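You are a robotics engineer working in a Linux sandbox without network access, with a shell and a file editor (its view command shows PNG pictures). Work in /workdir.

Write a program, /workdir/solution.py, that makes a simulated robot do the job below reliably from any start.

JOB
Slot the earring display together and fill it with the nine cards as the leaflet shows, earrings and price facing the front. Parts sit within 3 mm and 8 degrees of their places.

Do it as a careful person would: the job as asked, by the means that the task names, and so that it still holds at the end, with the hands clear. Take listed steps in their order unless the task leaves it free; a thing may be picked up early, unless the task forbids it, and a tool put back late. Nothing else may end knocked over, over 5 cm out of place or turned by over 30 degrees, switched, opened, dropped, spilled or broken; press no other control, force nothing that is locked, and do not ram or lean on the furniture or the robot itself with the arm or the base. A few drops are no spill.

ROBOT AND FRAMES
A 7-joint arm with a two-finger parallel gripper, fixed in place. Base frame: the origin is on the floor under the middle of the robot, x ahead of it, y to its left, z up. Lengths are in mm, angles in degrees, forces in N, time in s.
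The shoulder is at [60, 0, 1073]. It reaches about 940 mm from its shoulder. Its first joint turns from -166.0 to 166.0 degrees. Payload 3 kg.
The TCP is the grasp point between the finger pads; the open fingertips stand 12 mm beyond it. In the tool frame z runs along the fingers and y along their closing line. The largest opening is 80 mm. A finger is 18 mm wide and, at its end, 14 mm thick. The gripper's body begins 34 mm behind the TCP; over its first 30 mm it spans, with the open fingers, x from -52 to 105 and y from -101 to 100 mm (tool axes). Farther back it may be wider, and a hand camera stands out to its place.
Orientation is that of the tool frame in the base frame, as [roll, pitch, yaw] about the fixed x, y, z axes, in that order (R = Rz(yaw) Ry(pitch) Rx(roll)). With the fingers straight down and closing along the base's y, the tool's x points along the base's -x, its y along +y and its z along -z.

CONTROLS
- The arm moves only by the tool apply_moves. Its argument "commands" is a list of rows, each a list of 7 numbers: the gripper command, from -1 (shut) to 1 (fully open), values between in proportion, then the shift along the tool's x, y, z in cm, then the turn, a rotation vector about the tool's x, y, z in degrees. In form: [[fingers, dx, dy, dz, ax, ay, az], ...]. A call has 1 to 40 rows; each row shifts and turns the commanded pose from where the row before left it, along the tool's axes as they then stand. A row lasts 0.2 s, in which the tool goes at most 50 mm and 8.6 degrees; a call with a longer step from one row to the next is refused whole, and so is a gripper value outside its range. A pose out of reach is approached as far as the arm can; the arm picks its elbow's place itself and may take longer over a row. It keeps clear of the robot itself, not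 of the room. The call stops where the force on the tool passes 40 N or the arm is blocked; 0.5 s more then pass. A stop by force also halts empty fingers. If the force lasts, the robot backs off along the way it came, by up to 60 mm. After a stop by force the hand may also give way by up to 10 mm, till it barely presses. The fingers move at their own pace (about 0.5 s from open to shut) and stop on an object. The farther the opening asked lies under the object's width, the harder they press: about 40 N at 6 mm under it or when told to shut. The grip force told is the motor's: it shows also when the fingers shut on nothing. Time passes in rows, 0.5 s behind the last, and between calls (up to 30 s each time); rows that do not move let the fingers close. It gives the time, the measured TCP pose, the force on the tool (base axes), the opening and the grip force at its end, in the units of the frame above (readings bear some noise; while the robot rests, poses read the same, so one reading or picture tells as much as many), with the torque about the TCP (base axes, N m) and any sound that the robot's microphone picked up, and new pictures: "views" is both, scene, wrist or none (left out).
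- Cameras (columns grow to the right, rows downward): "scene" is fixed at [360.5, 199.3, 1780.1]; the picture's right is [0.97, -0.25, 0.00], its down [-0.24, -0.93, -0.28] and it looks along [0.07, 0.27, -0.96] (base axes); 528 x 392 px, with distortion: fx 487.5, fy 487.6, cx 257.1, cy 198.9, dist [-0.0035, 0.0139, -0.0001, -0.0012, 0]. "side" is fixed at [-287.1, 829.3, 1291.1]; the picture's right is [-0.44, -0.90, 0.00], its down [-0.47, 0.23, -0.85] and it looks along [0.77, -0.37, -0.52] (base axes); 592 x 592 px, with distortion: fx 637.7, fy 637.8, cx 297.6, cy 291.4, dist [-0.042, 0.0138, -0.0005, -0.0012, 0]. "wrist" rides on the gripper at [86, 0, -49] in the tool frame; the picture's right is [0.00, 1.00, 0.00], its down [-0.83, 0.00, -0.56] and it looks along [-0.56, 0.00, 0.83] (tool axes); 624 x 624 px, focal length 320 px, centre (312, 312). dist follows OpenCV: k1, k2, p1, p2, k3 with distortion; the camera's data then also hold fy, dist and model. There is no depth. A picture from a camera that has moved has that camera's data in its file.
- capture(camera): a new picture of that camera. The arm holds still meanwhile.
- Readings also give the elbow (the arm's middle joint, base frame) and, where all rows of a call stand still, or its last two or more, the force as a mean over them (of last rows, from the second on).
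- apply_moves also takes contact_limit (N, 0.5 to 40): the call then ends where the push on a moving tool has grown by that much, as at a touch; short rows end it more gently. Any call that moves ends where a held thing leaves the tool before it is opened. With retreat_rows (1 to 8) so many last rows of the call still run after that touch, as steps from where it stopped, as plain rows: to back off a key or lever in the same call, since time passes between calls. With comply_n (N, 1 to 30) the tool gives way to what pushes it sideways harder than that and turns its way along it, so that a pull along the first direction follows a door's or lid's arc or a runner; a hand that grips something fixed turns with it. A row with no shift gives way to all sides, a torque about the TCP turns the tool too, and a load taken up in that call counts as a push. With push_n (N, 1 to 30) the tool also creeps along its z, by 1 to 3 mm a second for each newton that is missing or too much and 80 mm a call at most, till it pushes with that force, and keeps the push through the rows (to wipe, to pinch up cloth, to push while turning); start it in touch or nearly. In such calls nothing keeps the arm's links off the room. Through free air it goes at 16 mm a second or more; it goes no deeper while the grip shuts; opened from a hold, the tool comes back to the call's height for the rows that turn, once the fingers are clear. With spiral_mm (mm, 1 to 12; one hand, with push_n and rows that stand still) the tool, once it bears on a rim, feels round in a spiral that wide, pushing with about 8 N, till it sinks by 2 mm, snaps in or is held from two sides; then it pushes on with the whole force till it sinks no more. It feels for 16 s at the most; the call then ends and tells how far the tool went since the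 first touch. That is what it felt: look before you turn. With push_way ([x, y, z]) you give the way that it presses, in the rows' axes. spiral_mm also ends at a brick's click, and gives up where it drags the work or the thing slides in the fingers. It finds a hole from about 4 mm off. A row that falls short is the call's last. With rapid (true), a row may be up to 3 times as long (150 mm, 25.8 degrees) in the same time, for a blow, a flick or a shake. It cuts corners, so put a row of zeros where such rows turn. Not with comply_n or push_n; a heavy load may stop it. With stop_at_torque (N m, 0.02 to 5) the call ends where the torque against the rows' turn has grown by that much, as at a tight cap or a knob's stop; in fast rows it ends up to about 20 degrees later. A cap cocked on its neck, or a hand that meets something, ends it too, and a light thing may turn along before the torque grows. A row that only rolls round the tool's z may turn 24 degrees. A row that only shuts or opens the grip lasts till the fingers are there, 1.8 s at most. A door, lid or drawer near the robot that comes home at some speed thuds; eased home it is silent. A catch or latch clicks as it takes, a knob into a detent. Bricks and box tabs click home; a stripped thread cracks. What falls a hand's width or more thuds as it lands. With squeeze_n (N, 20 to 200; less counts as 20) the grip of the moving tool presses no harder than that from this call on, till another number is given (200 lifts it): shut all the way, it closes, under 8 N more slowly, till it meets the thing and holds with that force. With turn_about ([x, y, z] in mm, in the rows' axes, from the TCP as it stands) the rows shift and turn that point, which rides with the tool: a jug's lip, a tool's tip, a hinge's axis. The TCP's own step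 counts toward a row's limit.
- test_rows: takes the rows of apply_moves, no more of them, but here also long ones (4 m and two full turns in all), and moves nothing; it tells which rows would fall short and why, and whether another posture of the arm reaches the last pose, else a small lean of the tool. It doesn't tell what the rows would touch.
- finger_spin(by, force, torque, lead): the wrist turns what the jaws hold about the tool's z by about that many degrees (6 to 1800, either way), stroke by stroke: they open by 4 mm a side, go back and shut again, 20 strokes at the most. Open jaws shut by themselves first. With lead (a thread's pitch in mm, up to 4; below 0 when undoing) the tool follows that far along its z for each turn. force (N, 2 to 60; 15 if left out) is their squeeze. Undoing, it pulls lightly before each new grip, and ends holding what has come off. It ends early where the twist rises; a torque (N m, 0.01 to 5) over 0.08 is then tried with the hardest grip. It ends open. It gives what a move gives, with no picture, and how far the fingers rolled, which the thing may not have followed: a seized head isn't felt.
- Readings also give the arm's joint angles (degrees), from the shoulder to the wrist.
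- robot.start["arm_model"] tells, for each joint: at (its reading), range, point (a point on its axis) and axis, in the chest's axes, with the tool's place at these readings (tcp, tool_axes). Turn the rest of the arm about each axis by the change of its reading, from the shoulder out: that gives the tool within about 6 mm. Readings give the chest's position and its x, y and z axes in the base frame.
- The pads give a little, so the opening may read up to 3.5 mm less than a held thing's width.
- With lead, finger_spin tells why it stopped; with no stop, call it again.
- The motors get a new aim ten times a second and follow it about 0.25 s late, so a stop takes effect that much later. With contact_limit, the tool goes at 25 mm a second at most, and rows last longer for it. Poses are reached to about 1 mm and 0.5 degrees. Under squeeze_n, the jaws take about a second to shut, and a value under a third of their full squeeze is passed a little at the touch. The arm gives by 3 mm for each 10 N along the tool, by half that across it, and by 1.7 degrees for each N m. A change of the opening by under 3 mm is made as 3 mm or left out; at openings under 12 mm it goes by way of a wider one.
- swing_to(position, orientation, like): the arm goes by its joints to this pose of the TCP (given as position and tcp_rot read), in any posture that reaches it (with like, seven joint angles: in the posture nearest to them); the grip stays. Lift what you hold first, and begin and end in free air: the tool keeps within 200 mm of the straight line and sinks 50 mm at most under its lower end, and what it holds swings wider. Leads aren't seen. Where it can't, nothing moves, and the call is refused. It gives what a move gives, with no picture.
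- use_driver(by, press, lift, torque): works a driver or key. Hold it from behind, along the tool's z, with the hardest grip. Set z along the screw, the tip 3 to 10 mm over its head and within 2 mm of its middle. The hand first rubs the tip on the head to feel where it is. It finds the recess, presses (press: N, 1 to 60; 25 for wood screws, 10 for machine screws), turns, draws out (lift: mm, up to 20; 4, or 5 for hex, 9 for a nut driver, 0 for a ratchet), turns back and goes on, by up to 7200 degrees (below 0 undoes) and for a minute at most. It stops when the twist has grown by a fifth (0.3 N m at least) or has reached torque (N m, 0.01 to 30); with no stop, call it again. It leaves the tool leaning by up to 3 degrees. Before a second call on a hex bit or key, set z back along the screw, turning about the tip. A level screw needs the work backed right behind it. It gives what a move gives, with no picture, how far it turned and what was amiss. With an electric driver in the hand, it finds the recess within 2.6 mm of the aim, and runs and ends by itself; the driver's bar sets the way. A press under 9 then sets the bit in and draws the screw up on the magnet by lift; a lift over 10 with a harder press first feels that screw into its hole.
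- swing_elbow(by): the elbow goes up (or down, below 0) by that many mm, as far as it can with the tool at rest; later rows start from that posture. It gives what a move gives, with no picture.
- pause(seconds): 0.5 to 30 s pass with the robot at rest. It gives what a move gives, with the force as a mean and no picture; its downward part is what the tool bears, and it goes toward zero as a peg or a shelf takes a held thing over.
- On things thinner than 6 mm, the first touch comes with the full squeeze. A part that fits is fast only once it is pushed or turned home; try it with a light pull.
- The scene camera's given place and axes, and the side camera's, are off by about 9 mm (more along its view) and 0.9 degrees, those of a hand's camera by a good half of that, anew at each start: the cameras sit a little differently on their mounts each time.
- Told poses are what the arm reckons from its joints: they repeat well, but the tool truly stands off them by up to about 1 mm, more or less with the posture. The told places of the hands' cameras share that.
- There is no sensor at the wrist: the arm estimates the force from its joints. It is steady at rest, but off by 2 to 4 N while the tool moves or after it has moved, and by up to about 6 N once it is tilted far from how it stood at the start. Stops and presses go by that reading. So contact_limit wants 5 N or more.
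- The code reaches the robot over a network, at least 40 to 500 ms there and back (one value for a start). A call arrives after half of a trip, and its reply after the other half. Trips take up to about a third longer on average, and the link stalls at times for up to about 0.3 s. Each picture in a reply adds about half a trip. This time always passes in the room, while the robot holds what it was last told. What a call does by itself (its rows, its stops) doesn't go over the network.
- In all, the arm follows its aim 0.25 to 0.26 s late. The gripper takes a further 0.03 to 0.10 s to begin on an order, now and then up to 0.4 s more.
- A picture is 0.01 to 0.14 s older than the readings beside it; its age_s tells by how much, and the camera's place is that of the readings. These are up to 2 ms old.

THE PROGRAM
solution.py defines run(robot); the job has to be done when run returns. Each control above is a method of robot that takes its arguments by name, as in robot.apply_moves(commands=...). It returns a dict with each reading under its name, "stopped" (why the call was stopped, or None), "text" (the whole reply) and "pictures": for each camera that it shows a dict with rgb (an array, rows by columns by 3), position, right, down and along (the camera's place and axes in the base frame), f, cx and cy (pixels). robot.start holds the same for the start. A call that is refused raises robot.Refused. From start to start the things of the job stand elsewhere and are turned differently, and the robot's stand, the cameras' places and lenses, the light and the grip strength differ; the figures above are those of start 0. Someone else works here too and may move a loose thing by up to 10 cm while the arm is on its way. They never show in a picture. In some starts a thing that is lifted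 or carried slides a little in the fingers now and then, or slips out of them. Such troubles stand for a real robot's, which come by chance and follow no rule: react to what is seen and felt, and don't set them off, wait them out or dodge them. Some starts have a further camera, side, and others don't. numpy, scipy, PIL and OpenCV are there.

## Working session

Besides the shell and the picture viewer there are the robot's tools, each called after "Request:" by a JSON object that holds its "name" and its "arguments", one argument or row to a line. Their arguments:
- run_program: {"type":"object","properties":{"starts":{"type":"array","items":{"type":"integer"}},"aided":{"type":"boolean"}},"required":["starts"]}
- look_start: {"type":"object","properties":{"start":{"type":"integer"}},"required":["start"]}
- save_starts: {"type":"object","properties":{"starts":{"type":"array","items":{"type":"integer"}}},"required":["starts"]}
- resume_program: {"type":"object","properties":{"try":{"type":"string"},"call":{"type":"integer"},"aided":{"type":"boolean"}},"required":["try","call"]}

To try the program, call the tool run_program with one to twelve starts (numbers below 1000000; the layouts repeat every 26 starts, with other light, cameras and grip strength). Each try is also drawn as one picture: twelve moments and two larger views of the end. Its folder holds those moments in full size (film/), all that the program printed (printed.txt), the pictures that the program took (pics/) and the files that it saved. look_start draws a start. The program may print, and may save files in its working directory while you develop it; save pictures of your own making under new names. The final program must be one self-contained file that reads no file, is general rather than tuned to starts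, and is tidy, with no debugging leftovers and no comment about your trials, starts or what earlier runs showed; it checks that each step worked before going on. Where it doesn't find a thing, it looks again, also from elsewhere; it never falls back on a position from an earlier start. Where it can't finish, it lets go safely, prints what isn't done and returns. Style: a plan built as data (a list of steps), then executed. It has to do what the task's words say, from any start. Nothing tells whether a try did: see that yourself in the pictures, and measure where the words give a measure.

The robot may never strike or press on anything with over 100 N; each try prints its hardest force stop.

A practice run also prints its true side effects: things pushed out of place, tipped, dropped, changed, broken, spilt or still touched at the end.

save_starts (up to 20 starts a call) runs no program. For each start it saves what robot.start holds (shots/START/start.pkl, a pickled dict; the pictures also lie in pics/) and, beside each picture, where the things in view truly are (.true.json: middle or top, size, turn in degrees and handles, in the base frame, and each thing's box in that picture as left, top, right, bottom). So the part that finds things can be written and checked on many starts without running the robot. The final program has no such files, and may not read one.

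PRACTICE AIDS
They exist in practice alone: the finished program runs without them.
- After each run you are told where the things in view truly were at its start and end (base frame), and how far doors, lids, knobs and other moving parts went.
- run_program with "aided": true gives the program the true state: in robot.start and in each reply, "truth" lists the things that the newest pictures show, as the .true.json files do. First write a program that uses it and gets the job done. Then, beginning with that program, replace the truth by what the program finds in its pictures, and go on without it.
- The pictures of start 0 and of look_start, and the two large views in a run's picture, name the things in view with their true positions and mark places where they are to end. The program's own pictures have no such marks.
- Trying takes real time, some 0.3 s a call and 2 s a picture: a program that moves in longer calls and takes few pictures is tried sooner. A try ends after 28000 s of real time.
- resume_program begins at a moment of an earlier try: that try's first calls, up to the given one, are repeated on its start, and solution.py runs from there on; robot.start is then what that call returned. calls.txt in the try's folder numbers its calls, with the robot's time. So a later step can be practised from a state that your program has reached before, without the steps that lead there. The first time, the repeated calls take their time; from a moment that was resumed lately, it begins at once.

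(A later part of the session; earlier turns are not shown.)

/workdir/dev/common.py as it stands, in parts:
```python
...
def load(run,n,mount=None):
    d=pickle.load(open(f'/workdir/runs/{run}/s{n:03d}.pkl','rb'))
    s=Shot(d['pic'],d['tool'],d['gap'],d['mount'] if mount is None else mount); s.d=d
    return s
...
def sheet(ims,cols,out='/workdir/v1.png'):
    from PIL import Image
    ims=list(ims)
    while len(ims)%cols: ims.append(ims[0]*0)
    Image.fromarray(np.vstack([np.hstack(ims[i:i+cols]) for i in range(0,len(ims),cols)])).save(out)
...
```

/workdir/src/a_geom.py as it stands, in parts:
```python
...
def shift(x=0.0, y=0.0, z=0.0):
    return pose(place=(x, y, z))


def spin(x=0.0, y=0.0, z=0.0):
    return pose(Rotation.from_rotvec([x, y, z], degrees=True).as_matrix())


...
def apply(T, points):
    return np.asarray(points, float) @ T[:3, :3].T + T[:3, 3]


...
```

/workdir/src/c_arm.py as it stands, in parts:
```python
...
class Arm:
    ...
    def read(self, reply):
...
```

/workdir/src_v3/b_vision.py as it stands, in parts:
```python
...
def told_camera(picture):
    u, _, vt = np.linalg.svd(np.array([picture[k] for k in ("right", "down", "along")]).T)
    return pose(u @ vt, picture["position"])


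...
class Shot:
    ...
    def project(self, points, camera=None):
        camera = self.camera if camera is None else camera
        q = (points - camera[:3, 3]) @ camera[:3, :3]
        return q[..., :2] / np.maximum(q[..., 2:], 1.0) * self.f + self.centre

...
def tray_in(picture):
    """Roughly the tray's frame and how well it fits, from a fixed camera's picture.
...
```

```bash
cd /workdir && sed -n 1,360p src/d_job.py
```

```text
# ---------------------------------------------------------------- the plan

@dataclass
class Step:
    """A part goes into its support, to the seat in the support's frame, sliding in by depth."""
    name: str
    shape: Shape
    support: str
    seat: np.ndarray
    depth: float


# Sides and rails are set toward the back of their play, as the cards lean forward in theirs.
ROWS = {"front": ("pink", "teal", "black"), "middle": ("teal", "black", "pink"),
        "top": ("black", "pink", "teal")}
PLAN = [
    Step("left side", SIDE, "base", shift(-90, 15.4, 4) @ spin(z=90), 10),
    Step("right side", SIDE, "base", shift(90, 15.4, 4) @ spin(z=90), 10),
    Step("front rail", RAIL, "base", shift(0, -26.4, 25), 11),
    Step("middle rail", RAIL, "base", shift(0, 13.6, 55), 11),
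    Step("top rail", RAIL, "base", shift(0, 53.6, 85), 11),
    Step("left cone", CONE, "base", shift(-102, -66, 14), 10),
    Step("right cone", CONE, "base", shift(102, -66, 14), 10),
    Step("plaque", PLAQUE, "base", shift(0, -68, 4), 10),
] + [Step(f"{colour} card of the {row} row", card, f"{row} rail",
          shift(70 * (colours.index(colour) - 1), 0.1, 10), 10)
     for row, colours in ROWS.items() for colour, card in CARDS.items()]

BASE_VIEWS = [hand(0, -15, 120), hand(0, 20, 105, 0, 20), hand(20, 0, 140, 90),
              hand(10, 0, 105, 90, 25), hand(0, 10, 150, 170)]
SURVEY = [((SIDE, RAIL), [hand(-290, -20, 230), hand(-340, -40, 200, -30)]),
          ((*CARDS.values(), PLAQUE, CONE), [hand(250, -30, 220), hand(330, -20, 190)])]
AREAS = [(450, -50), (450, 60), (270, -30), (-270, -30), (0, -60), (-450, -20)]
REVIEW, PARKED = hand(0, -50, 190, 0, 15), hand(0, -120, 260, 0, -15)

# The tray and the table, the other goods that may lie on it, and the board with the leaflet.
GROUND = np.array([box(MAT_X + RIM, (MAT_Y[0] - RIM, MAT_Y[1] + RIM), (-50, 0)),
                   box(900, (TABLE_EDGE, 600), (-50, -TABLE_DROP))])
GOODS = np.array([box((430 * s, 900 * s), (TABLE_EDGE, 600), (-50, 30)) for s in (-1, 1)])
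LEAFLET_POSE, LEAFLET = shift(0, 144, 0) @ spin(x=-30), box(218, (0, 20), (-12, 420))[None]

# How well a fit has to be rated, and how far a part may be from where it is thought to be.
SURE, LIKELY, POSSIBLE = 0.82, 0.7, 0.48
IN_RACK, ON_FLAT = (1.5, 1.5, 0.4, 2.5, 0.1, 0.5), (3, 3, 0.5, 0.4, 0.4, 3)
IN_SEAT, AS_SUPPORT = (1, 1, 1.5, 2, 0.5, 0.5), (2, 2, 0.7, 0.15, 0.15, 0.4)
FIRM_IN_HAND, SUNK_IN_HAND = (0.3, 0.6, 0.3, 2, 0.3, 0.8), (0.4, 0.6, 11, 2, 0.5, 0.8)

ATTEMPTS = 7

# A part first enters its seat by ENTRY. Where it doesn't, it is tried a little to each side.
ENTRY, ON_RIM = 6.0, (0, 5.5)
ACROSS, ALONG = (0, -1.2, 1.2, -2.4, 2.4, -3.6, 3.6), (0, 1.3, -1.3, 2.6, -2.6, 4, -4)
AROUND = sorted(product(ALONG, ACROSS), key=norm)[:21]


@dataclass
class Spot:
    """Where a part may be put: its seat in a support's frame, and how deep it slides in there."""
    support: Thing
    seat: np.ndarray
    depth: float = 0.0
    cost: float = 0.0

    @property
    def T(self):
        return self.support.T @ self.seat


def resting(shape, turn):
    """The pose of a part, so turned, that rests with its middle over the origin."""
    T = shift(*-apply(turn, shape.middle)) @ turn
    return shift(z=-apply(T, shape.corners)[:, 2].min()) @ T


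def stances(shape, fallen):
    """The ways in which a part may stand in the tray's frame, or lie if it may have fallen."""
    if shape is RAIL:
        return [spin(z=a) for a in span(90, 2)]
    if shape is SIDE:
        return [spin(z=0), spin(z=180)]
    if shape is CONE:
        return [np.eye(4)] + [resting(CONE, spin(z=a) @ spin(y=tilt)) for a in range(0, 360, 12)
                              for tilt in (90, 104.4) if fallen]
    return [spin(x=a) for a in ((0,) if shape is PLAQUE else (0, 3, 5.5, -5.5))]


@lru_cache(maxsize=None)
def grasps(shape, firm):
    """The ways to hold a part, as (cost, pose of the tool in the part's frame).

    A cone may also be taken by its tip, which does for carrying but is not firm.
    """
    pads = [(5 * i, hand(x, 0, z, 90, pitch)) for i, (x, z) in enumerate(shape.holds)
            for pitch in span(135 if shape is CONE else 55, 5)]
    if shape is CONE and not firm:
        pads += [(10 + abs(roll) / 4, hand(0, 0, 47, 90, pitch) @ spin(x=roll))
                 for pitch in span(30, 5) for roll in (0, -8, 8)]
    turns = [(0, a) for a in range(0, 360, 8)] if shape is CONE else [(0, 0), (3, 180)]
    tools = [(cost + more, shift(T[0, 3]) @ spin(z=a) @ shift(-T[0, 3]) @ T @ shift(z=-6))
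             for cost, T in pads for more, a in turns]
    return [(cost, T) for cost, T in tools
            if clearance(T, HAND_BOXES, [(np.eye(4), shape.boxes)]) > 1.5]


def squared(T, shape):
    """A part's pose in the tool frame, once the pads have centred it and turned it flat."""
    if shape is CONE:
        turn = np.cross(T[:3, 2], T[:3, 2] * (1, 0, 1))
    else:
        turn = np.cross(T[:3, 1], (0, np.sign(T[1, 1]), 0))
    T = spin(*np.degrees(turn)) @ T
    return shift(y=-T[1, 3]) @ T


def misfit(part, T):
    """How far a part is from the pose T: the shift of its foot, and its turn."""
    off = inv(T) @ part.T
    if part.shape is CONE:
        return norm(off[:3, 3]), between(off[:3, 2], (0, 0, 1))
    return norm(off[:3, 3]), min(norm(rotvec(off @ spin(z=a))) for a in part.shape.turns)


class Insertion:
    """Feels the held part into a spot: first across the slot, then along it.

    A board is tilted so that the corner at one end (-1 or 1) of its foot goes in ahead, well
    inside the slot. That corner slides to the slot's end, and the board swings in about it.
    Other parts (end 0) go in level. Places are those of the corner, in the spot's frame.
    """

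    def __init__(self, arm, spot, end):
        self.arm, self.held, self.spot, self.end = arm, arm.held, spot, end
        self.foot = end * self.held.shape.foot
        self.tilt = end and np.degrees(np.arcsin((ENTRY + 2.5) / (2 * self.foot)))
        self.inside, self.entered = self.foot - 5 * end, spot.depth - ENTRY

    def tool(self, x, y, z, tilted=True):
        return self.spot.T @ shift(x, y, z) @ spin(y=self.tilt * tilted) @ shift(-self.foot) \
            @ inv(self.held.T)

    def place(self, x=None):
        return apply(inv(self.spot.T) @ self.arm.T @ self.held.T,
                     (self.foot if x is None else x, 0, 0))

    def descend(self, offset, z):
        arm, x, y = self.arm, self.inside + offset[0], offset[1]
        over = self.tool(x, y, self.spot.depth + 4)
        arm.move(self.tool(x, y, self.place()[2]))
        if arm.feel(over):
            arm.settle(over, apply(self.held.T, (self.foot, 0, 0)))
            arm.feel(self.tool(x, y, z), 10.0, step=2.0)
        note("in", offset, self.place() - (self.inside, 0, 0))

    def withdraw(self):
        self.arm.move(shift(z=10 + max(0, self.spot.depth - self.place()[2])) @ self.arm.T, step=10)

    def sound(self):
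        """A touch on the rim tells how low the part hangs in the fingers."""
        self.descend(ON_RIM, self.spot.depth - 15)
        sunk = self.place()[2] - self.spot.depth + 0.5
        self.held.T = inv(self.arm.T) @ shift(z=-sunk) @ self.arm.T @ self.held.T
        self.withdraw()

    def swing_in(self, along, y):
        arm = self.arm
        if self.end or along:
            arm.feel(self.tool(self.foot + self.end + along, y, self.entered), step=2.0)
        x = self.place()[0]
        if not self.end or arm.feel(self.tool(x, y, self.entered, False), 12.0, step=2.0):
            arm.feel(self.tool(x - self.end / 2, y, -3, False), 12.0, step=2.0)
        note("home", along, x - self.foot, self.place(0))
        if self.place(0)[2] < 3:
            return True
        arm.feel(self.tool(x, y, self.entered + 1))
        return False

    def attempt(self, offset):
        self.descend(offset, self.entered)
        x, y, z = self.place()
        if z < self.entered + 2 and any(self.swing_in(offset[0] + (self.end or 1) * along, y)
                                        for along in ALONG):
            return True
        self.withdraw()
        return False

    def run(self):
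        """Tells whether the part is home."""
        if self.attempt((0, 0)):
            return True
        self.sound()
        return any(map(self.attempt, AROUND if self.held.shape is CONE else product([0], ACROSS)))


# ---------------------------------------------------------------- the job

class Job:
    def __init__(self, robot):
        self.robot, self.arm = robot, Arm(robot)
        self.base = Thing(BASE, np.eye(4))
        self.loose, self.placed, self.emptied = [], {"base": self.base}, []
        self.origin, self.lost_at = None, []
        self.phantoms, self.shunned = [], []

    # What stands where

    @property
    def tray(self):
        return self.base.T

    def parts(self, but=None):
        return [t.solid for t in (*self.loose, *self.placed.values()) if t is not but]

    def racks(self):
        return [t.rack for t in self.loose + self.emptied if t.racked]

    def obstacles(self, but=None):
        return self.parts(but) + self.racks() + [(self.tray @ LEAFLET_POSE, LEAFLET)]

    def solids(self, but=None):
        return self.obstacles(but) + [(self.tray, GROUND)]

    def hiders(self, but=None):
        held = self.arm.held
        return self.parts(but) + ([(self.arm.T @ held.T, held.shape.boxes)] if held else [])

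    def missing(self, shape):
        return sum(step.shape is shape and step.name not in self.placed for step in PLAN) \
            - sum(t.shape is shape for t in self.loose)

    def seat(self, step):
        return Spot(self.placed[step.support], step.seat, step.depth)

    def ground(self, around, reach, step):
        """Places on the tray, the base and the table, about a point of the tray's frame."""
        x, y = (grid(span(reach[0], step), span(reach[1], step)) + around[:2]).T
        z = np.where(off_mat(x, y) < RIM + 6, 0, -TABLE_DROP) + 14 * (abs(x) < 125) * (abs(y) < 85)
        return apply(self.tray, np.c_[x, y, z][y > TABLE_EDGE])

    # Finding things

    def find_tray(self):
        """Roughly the tray's frame; the arm goes aside if it may be hiding it."""
        arm = self.arm
        home = shift(*arm.T[:2, 3] * (360 / norm(arm.T[:2, 3]) - 1), 30) @ arm.T
        yield tray_in(self.robot.start["pictures"]["scene"])
        for aside in (45, -45, 80):
            arm.move(spin(z=aside) @ home)
            yield tray_in(self.robot.capture(camera="scene")["pictures"]["scene"])

    def find_base(self):
        """Finds the display's base, and with it how the hand camera really sits on its mount."""
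        arm = self.arm
        for tray in (tray for tray, score in self.find_tray() if score > 0.35):
            arm.move(tray @ hand(0, -20, 270))
            shots = [arm.shot()]
            firsts = [base_in(shots[0], tray, 45, 56, 4.5)]
            note("first", firsts[0].quality)
            if firsts[0].quality < POSSIBLE:
                continue
            tray = levelled(firsts[0].T)
            for view in BASE_VIEWS:
                arm.move(tray @ view)
                shots.append(arm.shot())
                firsts.append(base_in(shots[-1], tray, 24, 24, 1.5))
            base = fit(Thing(BASE, tray), shots, [], (10, 10, 10, 1, 1, 3), tray, (2.5, 3, 2, 2),
                       firsts, mount_sigmas=(5, 5, 5, 0.6, 0.6, 0.6))
            note("base", base.T[:3, 3], rotvec(base.T), base.quality, shots[0].mount[:3, 3])
            if base.quality > LIKELY:
                arm.mount, self.base.T = shots[0].mount, levelled(base.T)
                return
            arm.move(tray @ hand(0, -20, 270))
        raise Mishap("the display's base can't be found")

    def track(self, shot):
        """The tray slides when it is pushed, so all on it is moved to where the base shows."""
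        seen = locate(self.base, [shot], self.hiders(self.base), AS_SUPPORT)
        note("track", (inv(self.tray) @ seen.T)[:3, 3], rotvec(inv(self.tray) @ seen.T), seen.quality)
        if seen.quality > LIKELY:
            slide = shift(z=self.tray[2, 3] - seen.T[2, 3]) @ levelled(seen.T) @ inv(self.tray)
            for thing in (*self.loose, *self.placed.values(), *self.emptied):
                thing.T = slide @ thing.T

    def measure(self, part, shots, sigmas=None, tries=1500):
        sigmas = (IN_RACK if part.racked else ON_FLAT) if sigmas is None else sigmas
        return locate(part, shots, self.hiders(part), sigmas, levelled(part.T), tries)

    def sightings(self, shape, shots, places, fallen=False):
        """Time and again, the best fit of a part of this kind where none is known to be."""
        racked = shape.holder is not None
        turns = [pose(self.tray[:3, :3]) @ turn for turn in stances(shape, fallen)]
        ranked = islice(distinct(rank(shape, shots, turns, places, racked), shape, 8), 80)
        guesses, fits = [Thing(shape, T, racked) for T in ranked], {}

        def unknown(thing):
            taken = self.parts() + [t.rack for t in self.loose if t.racked]
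            room = clearance(*thing.rack, taken) if racked else \
                clearance(*thing.solid, self.solids())
            return room > -3 and all(t.shape is not shape or norm(t.middle - thing.middle) > 15
                                     for t in self.loose + self.phantoms)

        while True:
            for guess in islice(filter(unknown, guesses), 5):
                fits[guess] = fits.get(guess) or self.measure(guess, shots, tries=300)
            yield max(filter(unknown, fits.values()), key=lambda t: t.quality,
                      default=Thing(shape, self.tray))

    def survey(self):
        """Forgets where the loose parts were, and finds them from above."""
        self.loose = []
        places = self.ground((0, -10), (440, 150), 2.5)
        for shapes, views in SURVEY:
            for view in views:
                if any(map(self.missing, shapes)):
                    self.travel(self.tray @ view)
                    shot = self.arm.shot()
                for shape in filter(self.missing, shapes):
                    for part in islice(self.sightings(shape, [shot], places), self.missing(shape)):
                        if part.quality < (LIKELY if part.racked else SURE):
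                            break
                        note("found", part.shape.name, apply(inv(self.tray), part.T[:3, 3]), part.quality)
                        self.loose.append(part)

    def outlooks(self, point, distance):
        """Poses of the hand from which to see a point, each from a new side, the front first."""
        here = shift(*point) @ pose(self.tray[:3, :3])
        options = [(abs(yaw) / 30, here @ hand(0, 0, 0, yaw, pitch) @ shift(z=-distance))
                   for yaw in span(150, 30) for pitch in span(30, 15)]
        sights = []
        for _, tool in sorted(self.possible(options, self.arm.opening), key=lambda o: o[0]):
            sight = point - apply(tool, CAMERA)
            if all(between(sight, other) > 25 for other in sights):
                sights.append(sight)
                yield tool

    def search(self, shape):
        """Looks at one area after the other, from several sides, for a part that is missing."""
        best = Thing(shape, self.tray)
        for x, y in self.lost_at + AREAS:
            shots = []
            for view in islice(self.outlooks(apply(self.tray, (x, y, 0)), 150), 4):
                self.travel(view)
                shots.append(self.arm.shot())
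            seen = next(self.sightings(shape, shots, self.ground((x, y), (120, 120), 3), True))
            note("search", (x, y), len(shots), apply(inv(self.tray), seen.middle), seen.quality)
            best = max(best, seen, key=lambda t: t.quality)
            if best.quality > LIKELY:
                break
        if best.quality < POSSIBLE:
            raise Lost(f"no {shape.name} can be found")
        self.loose.append(best)

    def examine(self, part, sigmas, views=()):
        """The part as it shows from two sides, and from more while that leaves doubt."""
        more = self.outlooks(part.middle, 60 + part.shape.radius)
        shots, seen = [], Thing(part.shape, part.T)
        for tool in islice(chain(islice(more, 2 - len(views)), views, more), 4):
            self.travel(tool)
            shots.append(self.arm.shot())
```

```bash
cd /workdir && sed -n 360,710p src/d_job.py
```

```text
            shots.append(self.arm.shot())
            if len(shots) > 1:
                seen = self.measure(part, shots, np.multiply(sigmas, len(shots) - 1))
                note("look", apply(inv(self.tray), seen.T[:3, 3]), rotvec(inv(part.T) @ seen.T), seen.quality)
                if seen.quality > SURE:
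                    break
        return seen

    # Getting about

    def room(self, tool, opening, but=None):
        return min(clearance(tool, HAND_BOXES, self.solids(but) + [(self.tray, GOODS)]),
                   clearance(tool, finger_boxes(opening), self.solids(but)))

    def travel(self, goal):
        """Goes to the goal, no higher than what is in the way asks for."""
        arm, held = self.arm, self.arm.held

        def free(tool):
            return self.room(tool, max(arm.gap, arm.opening)) > 10 and \
                (not held or clearance(tool @ held.T, held.shape.boxes, self.solids()) > 22)

        arm.raise_elbow()
        for height in min(arm.T[2, 3], goal[2, 3]) + np.arange(0, 400, 10):
            way = [shift(z=max(0, height - T[2, 3])) @ T for T in (arm.T, goal)]
            if all(map(free, arm.path(way[1:], 20.0, False, start=way[0]))):
                break
        if not arm.move(*way, goal):
            self.shunned.append(goal)
            raise Mishap(f"the arm did not get there ({arm.stopped or 'out of reach'})")

    def possible(self, options, opening, but=None):
        """Those (cost, tool, ...) that are in reach and have room on the way down, easy first."""
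        reachable = []
        for cost, tool, *rest in options:
            if tool[2, 2] < -0.56:
                wrist = abs(self.arm.wrist_at(tool))
                far = min(spare_reach(backed_off(tool, by)) for by in (0, 50))
                near = 400 - 2.5 * lean(tool) - far
                if wrist < WRIST_RANGE and min(far, near) > 0:
                    cost += lean(tool) / 10 + max(0, wrist - 110) / 10 + 60 / (min(far, near) + 6)
                    reachable.append((cost, tool, *rest))
        for cost, tool, *rest in sorted(reachable, key=lambda o: o[0]):
            if self.room(tool, opening, but) > 0.5:
                room = min(self.room(backed_off(tool, by), opening, but) for by in (0, 12, 25, 50))
                cost += 2 * max(0, 5 - room) + 10 * sum(
                    norm(T[:2, 3] - tool[:2, 3]) < 60 and norm(rotvec(inv(T) @ tool)) < 12
                    for T in self.shunned)
                if room > 0.5:
                    yield (cost, tool, *rest)

    # Choosing

    def seating(self, part, held, spots):
        """The best (cost, tool, spot) that brings a part, held at that pose, to one of the spots."""
        shape = part.shape
        wish = self.tray[:3, 0] if shape is RAIL else -self.tray[:3, 1]
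        turned = [replace(spot, seat=spot.seat @ spin(z=a)) for spot in spots for a in shape.turns]
        options = [(spot.cost + between(T[:3, 0], wish) / 30 * (len(shape.turns) > 1), T, spot)
                   for spot in turned for T in [spot.T @ inv(held)]]
        return min(islice(self.possible(options, shape.opening, part), 4), key=lambda o: o[0],
                   default=None)

    def way(self, part, spots):
        """The best (cost, grasp, spot) to take the part to one of the spots, if there is any."""
        tools = [(cost, part.T @ T, T)
                 for cost, T in grasps(part.shape, all(spot.depth for spot in spots))]
        ways = ((cost, T, self.seating(part, inv(T), spots))
                for cost, _, T in self.possible(tools, part.shape.opening, part))
        return min(islice(((cost + end[0], T, end[2]) for cost, T, end in ways if end), 40),
                   key=lambda o: o[0], default=None)

    def choose(self, shape, seat):
        """A part, a grasp and a spot: the seat if one grasp will do for it, else a stopover."""
        parts = [t for t in self.loose if t.shape is shape]
        parts = [t for t in parts if norm(t.T[:3, 3] - seat.T[:3, 3]) < 30] or parts
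        ways = [(way[0] + apply(inv(self.tray), part.middle)[1] / 10, part, *way[1:])
                for part in parts for way in [self.way(part, [seat])] if way]
        if ways:
            return min(ways, key=lambda o: o[0])[1:]
        for part in parts:
            for spots in self.stopovers(part):
                way = self.way(part, spots)
                if way:
                    return part, *way[1:]
        raise Mishap(f"no {shape.name} can be taken")

    def leading_end(self, spot):
        """The end of the held board's foot that goes in first: the one nearer to the fingers,
        else the outer one, which then bears where its rail is carried."""
        held = self.arm.held
        lever = inv(held.T)[0, 3]
        wish = 1 if (lever if abs(lever) > 10 else spot.seat[0, 3]) >= 0 else -1
        ways = [Insertion(self.arm, spot, end) for end in (wish, -wish) if held.shape.foot]
        options = [(8 * i, way.tool(way.inside, 0, way.entered), way.end)
                   for i, way in enumerate(ways)]
        return min(self.possible(options, held.shape.width), key=lambda o: o[0], default=[0])[-1]

    def free_places(self, part):
        """Poses on the mat with room for a part, the roomiest first, well apart from each other."""
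        def merit(T):
            room = clearance(self.tray @ T, part.shape.boxes, self.obstacles(part))
            return min(room, 90) - abs(norm((self.tray @ T)[:2, 3]) - 560) / 10

        places = [shift(x, y, 0) for x in span(330, 15) for y in (-95, -70, -45, 0)]
        return distinct(sorted(places, key=merit, reverse=True), part.shape, 60)

    def stopovers(self, part):
        """Lists of spots where a part may be put down to be taken anew, the most useful first.

        A part goes into an empty rack, or onto a free place of the mat. A cone is stood up there,
        leaning no more than lets it fall upright, or else laid so that it can be stood up.
        """
        shape = part.shape
        if shape.holder is not None:
            yield [Spot(rack, np.eye(4), shape.holder[1, 2], norm(rack.T[:2, 3]) / 20)
                   for rack in self.emptied
                   if rack.shape is shape
                   and all(norm(t.T[:3, 3] - rack.T[:3, 3]) > 15 for t in self.loose)]
            return
        places = list(islice(self.free_places(part), 2))
        if shape is not CONE:
            yield [Spot(self.base, T) for T in places]
            return
        standing = [Spot(self.base, T @ resting(CONE, spin(z=a) @ spin(y=tilt)), cost=tilt / 4)
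                    for T in places for tilt in (0, 12, 24)
                    for a in (range(0, 360, 90) if tilt else [0])]
        yield standing
        lying = [T @ resting(CONE, spin(z=a) @ spin(y=104.4))
                 for T in places for a in range(0, 360, 45)]
        ways = [(T, self.way(Thing(CONE, self.tray @ T), standing)) for T in lying]
        yield [Spot(self.base, T, cost=way[0]) for T, way in ways if way]

    def view_of(self, shape, grasp):
        """A pose over a grasp from which the part shows well; thin parts are seen from aside."""
        aside = grasp[:3, 1] * -np.sign(grasp[:3, 1] @ (self.tray[:3, 1] + self.tray[:3, 0] / 2))
        return shift(*aside * (50 if shape.width < 10 else 0)) @ shift(z=50) @ grasp

    # Taking and putting

    def pick(self, part, grasp):
        arm, shape = self.arm, part.shape
        note("grasp", grasp[:3, 3], lean(part.T @ grasp))
        arm.opening, doubtful = shape.opening, [part] * (part.quality < LIKELY)
        seen = self.examine(part, IN_RACK if part.racked else ON_FLAT,
                            [self.view_of(shape, part.T @ grasp)])
        if seen.quality < (POSSIBLE if shape is CONE else LIKELY):
            self.phantoms += doubtful
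            raise Mishap(f"the {shape.name} is not where it was")
        part.T = seen.T
        tool = part.T @ grasp
        clear = backed_off(tool, 20 + part.corners[:, 2].max() - tool[2, 3])
        self.travel(backed_off(tool, 50))
        arm.move(clear)
        arm.settle(clear, np.zeros(3), 0.6)
        if not arm.feel(tool):
            self.shunned.append(tool)
            arm.move(backed_off(arm.T, 50))
            raise Mishap("the fingers met something")
        arm.grip(0)
        note("grip", arm.gap, (inv(tool) @ arm.T)[:3, 3])
        if not 0.15 < arm.gap < shape.width + 2:
            arm.grip(shape.opening)
            arm.move(backed_off(arm.T, 50))
            self.phantoms += doubtful
            raise Mishap(f"the fingers missed the {shape.name}")
        self.loose.remove(part)
        self.origin = Spot(self.base, inv(self.tray) @ part.T)
        if part.racked:
            rack = Thing(shape, levelled(part.T), True)
            self.emptied = [t for t in self.emptied if norm(t.middle - rack.middle) > 15] + [rack]
            self.origin = Spot(rack, np.eye(4), shape.holder[1, 2])
        arm.held = Thing(shape, squared(inv(arm.T) @ part.T, shape))
        tool = arm.T
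        if not arm.move(shift(z=30) @ tool, step=10):
            raise Mishap(f"the {shape.name} did not lift")
        if self.look_in_hand(arm.shot()) > 10:
            arm.feel(tool, 10.0, step=3.0)
            if (arm.T @ arm.held.T)[2, 3] < part.T[2, 3] + 4:
                self.let_go(part)
            raise Mishap(f"the {shape.name} slid in the fingers")

    def look_in_hand(self, shot):
        """Measures the held part anew, and tells how far it has sunk in the fingers."""
        held, tool = self.arm.held, self.arm.T
        thing, level = Thing(held.shape, tool @ held.T), np.cross(tool[:3, 1], (0, 0, 1))
        pads = shift(*apply(tool, (0, 0, 6))) @ spin(z=heading(level))
        firm, sunk = (locate(thing, [shot], [], sigmas, pads)
                      for sigmas in (FIRM_IN_HAND, SUNK_IN_HAND))
        slid = sunk.T[2, 3] < firm.T[2, 3] - 2 and sunk.quality > firm.quality + 0.05
        seen = sunk if slid else firm
        note("in hand", (seen.T - thing.T)[:3, 3] @ pads[:3, :3], rotvec(inv(pads) @ seen.T @ inv(thing.T) @ pads), firm.quality, sunk.quality, (sunk.T - thing.T)[2, 3])
        if seen.quality > POSSIBLE:
            held.T = inv(tool) @ seen.T
        return thing.T[2, 3] - (tool @ held.T)[2, 3]

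    def look_at(self, support, shot):
        self.track(shot)
        if support.shape is RAIL:
            seen = self.measure(support, [shot], AS_SUPPORT)
            note("support", (inv(support.T) @ seen.T)[:3, 3], rotvec(inv(support.T) @ seen.T), seen.quality)
            support.T = seen.T if seen.quality > LIKELY else support.T

    def put(self, spot):
        """Sets the held part down at the spot and lets go. Gives it as it stands."""
        arm, held = self.arm, self.arm.held
        for _ in range(2):
            self.travel(shift(z=spot.depth + 20) @ spot.T @ inv(held.T))
            shot = arm.shot()
            self.look_in_hand(shot)
            self.look_at(spot.support, shot)
            if not spot.depth:
                arm.feel(shift(z=-4) @ spot.T @ inv(held.T), step=3.0)
            if not spot.depth or Insertion(arm, spot, self.leading_end(spot)).run():
                part = Thing(held.shape, spot.T)
                self.let_go(part)
                return part
        raise Mishap(f"the {held.shape.name} does not go in")

    def let_go(self, part):
        arm = self.arm
        arm.grip(part.shape.opening)
        arm.move(backed_off(arm.T, 22 + part.corners[:, 2].max() - arm.T[2, 3]), step=15)

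    def put_away(self):
        """Frees the hand: the part goes back where it came from, or else onto the mat."""
        held = self.arm.held
        if held:
            flat = [Spot(self.base, T) for T in islice(self.free_places(held), 3)]
            for spots in ([self.origin], flat):
                try:
                    way = self.arm.held and self.seating(held, held.T, spots)
                    if way:
                        self.put(way[2])
                except Mishap as why:
                    print(f"putting the {held.shape.name} away: {why}")

    # Checking

    def check(self, step, views=()):
        """Looks for a step's part at its seat. Only if it sits there is the step done."""
        seat = self.seat(step).T
        seen = self.examine(self.placed.setdefault(step.name, Thing(step.shape, seat)), IN_SEAT, views)
        del self.placed[step.name]
        away, turn = misfit(seen, self.seat(step).T)
        note("check", away, turn, seen.quality)
        if seen.quality > LIKELY and away < 3 and turn < 8:
            self.placed[step.name] = seen
        elif seen.quality > LIKELY:
            self.loose.append(seen)

    def review(self):
        """Looks the display over; a part that carries no other and is not in place is done again."""
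        self.travel(self.tray @ REVIEW)
        shot = self.arm.shot()
        self.track(shot)
        for step in PLAN:
            part = self.placed[step.name]
            seen = self.measure(part, [shot], IN_SEAT)
            note("review", step.name, apply(inv(self.tray), seen.middle), misfit(seen, part.T), seen.quality)
            if step.shape not in (SIDE, RAIL) and \
                    (seen.quality < LIKELY or misfit(seen, part.T)[0] > 2.5):
                self.check(step)

    # Doing a step

    def attempt(self, step):
        """Takes a part to the step's seat or, where no one grasp will do for that, nearer to it."""
        shape = step.shape
        if not any(t.shape is shape for t in self.loose):
            self.search(shape)
        part, grasp, spot = self.choose(shape, self.seat(step))
        self.pick(part, grasp)
        part = self.put(spot)
        if misfit(part, self.seat(step).T)[0] < 1:
            self.placed[step.name] = part
            self.track(self.arm.shot())
            self.check(step, [self.view_of(shape, part.T @ grasp)])
        else:
            note("stopover", apply(inv(self.tray), part.T[:3, 3]), part.T[:3, 2])
            if shape is CONE and part.T[2, 2] > 0.5:
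                part.T = shift(*part.T[:2, 3], self.tray[2, 3])
            part.racked, part.quality = shape.holder is not None, 1.0
            self.loose.append(part)

    def recover(self, step):
        """Frees the hand and finds out anew where everything is."""
        arm = self.arm
        self.put_away()
        if arm.held:
            raise Mishap("the hand can't be freed")
        self.lost_at = [tuple(apply(inv(self.tray), arm.T[:3, 3])[:2])]
        arm.grip(max(arm.opening, step.shape.opening))
        self.travel(self.tray @ REVIEW)
        self.track(arm.shot())
        self.survey()
        if self.missing(step.shape) > 0:
            self.check(step)

    def carry_out(self, step):
        troubled, losses = False, 0
        for _ in range(ATTEMPTS):
            try:
                if troubled:
                    self.recover(step)
                troubled = False
                if step.name not in self.placed:
                    self.attempt(step)
            except Mishap as why:
                print(f"{step.name}: {why}")
                note("MISHAP", why)
                troubled, losses = True, losses + isinstance(why, Lost)
            if step.name in self.placed:
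                self.lost_at = []
                return
            if losses == 2:
                break
        raise Mishap(f"the {step.name} could not be fitted")

    def stand_down(self):
        """Lets go of what the hand may hold, and takes the hand clear."""
        self.put_away()
        if self.arm.held:
            self.arm.feel(shift(z=-250) @ self.arm.T)
            self.arm.grip(self.arm.held.shape.opening)
        self.travel(self.tray @ PARKED)


def run(robot):
    job = Job(robot)

    def undone():
        return [step for step in PLAN if step.name not in job.placed]

    try:
        job.find_base()
        try:
            job.survey()
            for _ in range(3):
                if undone():
                    for step in undone():
                        note("==", step.name)
                        job.carry_out(step)
                    job.review()
        finally:
            job.stand_down()
    except (Mishap, robot.Refused) as why:
        print(f"Stopped: {why}")
    print("Not done: " + ", ".join(s.name for s in undone()) if undone() else "All is in place.")
```

```bash
cd /workdir && cat dev/common.py dev/v.py && ls runs | tail -30 && nproc
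```

```text
import sys,pickle,time,glob,os
_src=''.join(open('/workdir/src/'+f).read() for f in ('a_geom.py','b_vision.py'))
exec(_src)
np.set_printoptions(precision=2,suppress=True,linewidth=160)
def load(run,n,mount=None):
    d=pickle.load(open(f'/workdir/runs/{run}/s{n:03d}.pkl','rb'))
    s=Shot(d['pic'],d['tool'],d['gap'],d['mount'] if mount is None else mount); s.d=d
    return s
def overlay(shot,things,others=None,scale=2,crop=None,colour=(0,255,0),pts=True):
    im=cv2.resize(shot.rgb,None,fx=scale,fy=scale,interpolation=cv2.INTER_CUBIC)
    for t in things:
        oth=[o.solid for o in things if o is not t] if others is None else others
        local,pix,across,found,outline=shot.match(t,oth,2.5)
        if not len(local): continue
        p=shot.project(apply(t.T,local))
        for q,f,m in zip(p,found,pix):
            ok=f and norm(q-m)<1.2
            cv2.circle(im,tuple(np.rint(((q+.5)*scale-.5)*16).astype(int)),max(12,scale*6),colour if ok else (255,0,0),-1,cv2.LINE_AA,4)
    if crop is not None:
        c=shot.project(np.array(crop[0],float)); r=crop[1]
        x0,y0=np.clip(np.rint(c-r),0,624-2*r).astype(int)
        im=im[y0*scale:(y0+2*r)*scale,x0*scale:(x0+2*r)*scale]
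    return np.ascontiguousarray(im[::-1,::-1])
def sheet(ims,cols,out='/workdir/v1.png'):
    from PIL import Image
    ims=list(ims)
    while len(ims)%cols: ims.append(ims[0]*0)
    Image.fromarray(np.vstack([np.hstack(ims[i:i+cols]) for i in range(0,len(ims),cols)])).save(out)
def recal(run):
    f=f'/workdir/runs/{run}/cal2.pkl'
    if os.path.exists(f): return pickle.load(open(f,'rb'))
    D,_=pickle.load(open(f'/workdir/runs/{run}/cal.pkl','rb'))
    shots=[load(run,n,np.eye(4)) for n in range(1,7)]
    D=shift(*D[:3,3])@spin(z=heading(D[:3,0]))
    firsts=[]
    for s in shots:
        ranked=rank(BASE,[s],[spin(z=heading(D[:3,0])+a) for a in span(1.5,1.5)],apply(D,grid(span(21,3),span(21,3),span(21,3))))
        fits=[fit(Thing(BASE,T),[s],[],(10,10,10,1.5,1.5,3),reaches=(8,6,4,2.5,2)) for T in islice(distinct(ranked,BASE,4),3)]
        firsts.append(max(fits,key=lambda t:t.quality))
    base=fit(Thing(BASE,D),shots,[],(10,10,10,1,1,3),reaches=(2.5,3,2,2),mount_sigmas=(5,5,5,.6,.6,.6),firsts=firsts)
    pickle.dump((base.T,shots[0].mount),open(f,'wb'))
    return base.T,shots[0].mount
SH={s.name:s for s in (BASE,SIDE,RAIL,CONE,PLAQUE,*CARDS.values())}
def things_of(s):
    st=s.d['state']
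    T=[Thing(SH[n],T,r) for n,T,r in st['loose']]+[Thing(SH[n],T) for n,T in st['placed'].values()]
    if st['held']: T.append(Thing(SH[st['held'][0]],s.tool@st['held'][1]))
    return T
def nearest(s,name,p=None):
    p=s.tool[:3,3] if p is None else p
    return min((t for t in things_of(s) if name in t.shape.name),key=lambda t:norm(t.middle-p))
exec(open('/workdir/dev/common.py').read())
# usage: v.py run cols scale radius n:name ...
run=sys.argv[1]; cols,scale,rad=map(int,sys.argv[2:5]); ims=[]
for a in sys.argv[5:]:
    n,_,name=a.partition(':'); s=load(run,int(n)); T=things_of(s)
    if name=='-': ims.append(overlay(s,[],scale=scale)); continue
    if not name: ims.append(overlay(s,T,scale=scale)); continue
    t=things_of(s)[-1] if name=='held' else nearest(s,name)
    ims.append(overlay(s,[t],[o.solid for o in T if norm(o.T-t.T)>1e-6],scale,(t.middle,rad)))
sheet(ims,cols)
011_start11
011_start2
011_start3
012_start0
012_start11
013_start10
013_start11
013_start17
013_start2
013_start22
013_start3
014_start10
015_start11
016_start11
017_start29
017_start30
017_start34
017_start36
017_start43
017_start48
018_start30
018_start43
019_start29
019_start31
019_start32
019_start33
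019_start34
019_start35
019_start36
019_start48
2
```

View /workdir/start0/pics/000_scene.png

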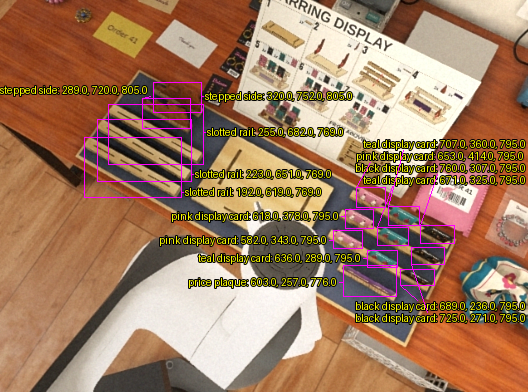

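```bash
cd /workdir && ls shots | tr '\n' ' '; ls shots/0 shots/0/pics 2>/dev/null; ls runs | awk -F_start '{print $2%26}' | sort -n | uniq | tr '\n' ' '; ls runs/019_start29 | head -20; cat > dev/leaf.py <<'EOF'
exec(open('/workdir/dev/common.py').read())
import re
ims=[]; seen=set()
for path in sorted(glob.glob('/workdir/runs/01[3-9]_*'),reverse=True):
    run=os.path.basename(path); L=int(run.split('start')[1])%26
    if L in seen or not os.path.exists(path+'/s008.pkl'): continue
    seen.add(L)
    tray=load(run,8).d['state']['tray']; mount=load(run,8).mount
    s=load(run,3,mount)
    P=tray@shift(0,144,0)@spin(x=-30)
    u,v=np.meshgrid(np.arange(-215,215,0.6),np.arange(150,0,-0.6))
    px=s.project(apply(P,np.stack([u,0*u,v],-1).reshape(-1,3))).reshape(*u.shape,2).astype(np.float32)
    im=cv2.remap(s.rgb,px,None,cv2.INTER_CUBIC); cv2.putText(im,str(L),(5,20),0,0.7,(255,0,0),2)
    ims.append(im)
print(sorted(seen)); sheet(ims[:12],2)
EOF
python3 dev/leaf.py
```

```text
0 1 10 11 12 13 14 15 16 17 18 19 2 20 21 22 23 24 25 3 4 5 6 7 8 9 shots/0:
pics
start.pkl

shots/0/pics:
000_scene.json
000_scene.png
000_scene.true.json
000_side.json
000_side.png
000_side.true.json
000_wrist.json
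000_wrist.png
000_wrist.true.json
0 1 2 3 4 5 6 7 8 9 10 11 13 17 18 20 22 23 25 calls.txt
film
film.png
log.txt
pics
printed.txt
replies.txt
s001.pkl
s002.pkl
s003.pkl
s004.pkl
s005.pkl
s006.pkl
s007.pkl
s008.pkl
s009.pkl
s010.pkl
s011.pkl
s012.pkl
s013.pkl
[2, 3, 4, 5, 6, 7, 8, 9, 10, 11, 17, 22]
```

View /workdir/v1.png

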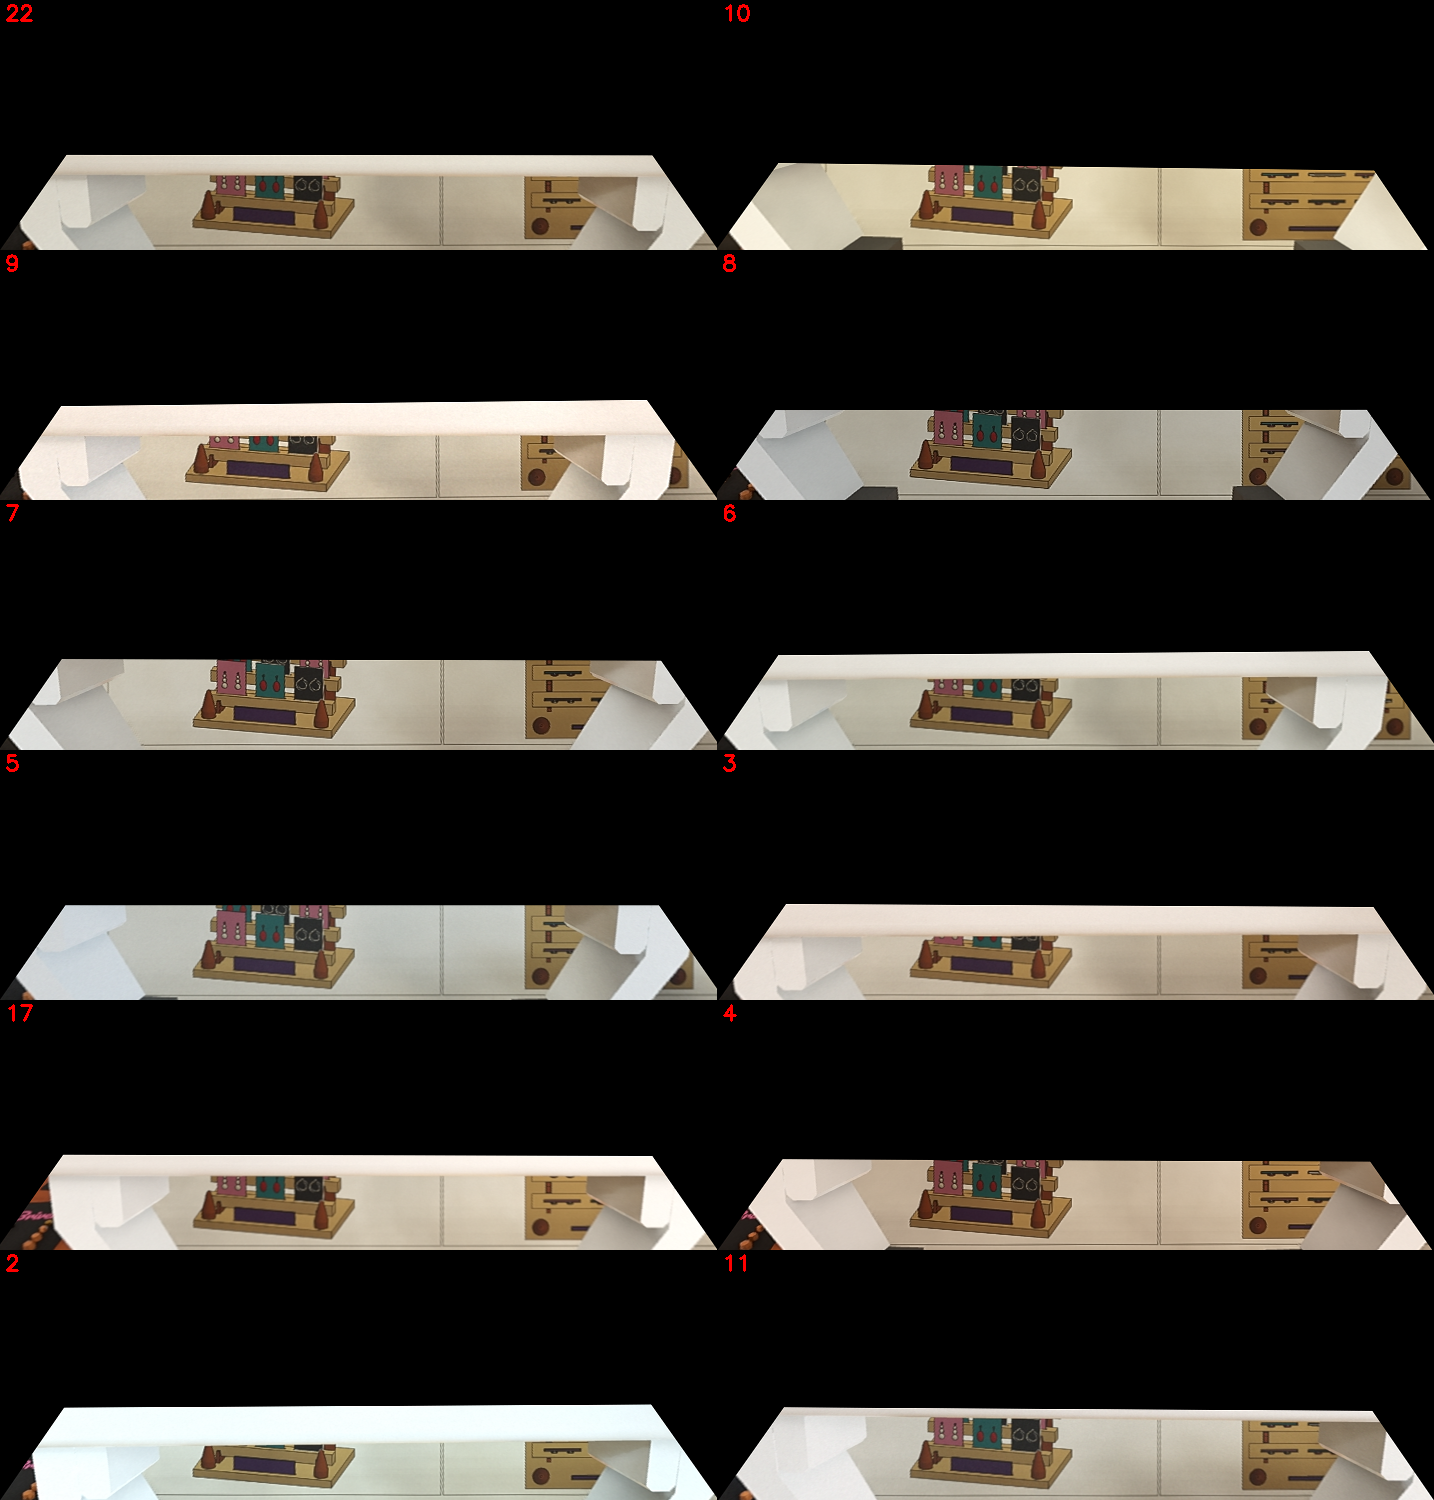

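```bash
cd /workdir && cat > dev/leaf2.py <<'EOF'
exec(open('/workdir/dev/common.py').read())
ims=[]
for L in range(26):
    st=pickle.load(open(f'/workdir/shots/{L}/start.pkl','rb')); pic=st['pictures']['scene']
    tray,score=tray_in(pic); cam=told_camera(pic)
    P=tray@shift(0,144,0)@spin(x=-30)
    u,v=np.meshgrid(np.arange(-200,60,1.1),np.arange(240,-20,-1.1))
    q=apply(inv(cam)@P,np.stack([u,0*u,v],-1).reshape(-1,3))
    px=(q[:,:2]/q[:,2:]*pic['f']+(pic['cx'],pic['cy'])).reshape(*u.shape,2).astype(np.float32)
    im=cv2.remap(pic['rgb'],px,None,cv2.INTER_CUBIC); cv2.putText(im,str(L),(5,20),0,0.7,(255,0,0),2)
    ims.append(im)
sheet(ims,7)
EOF
python3 dev/leaf2.py
```

```text
(no output)
```

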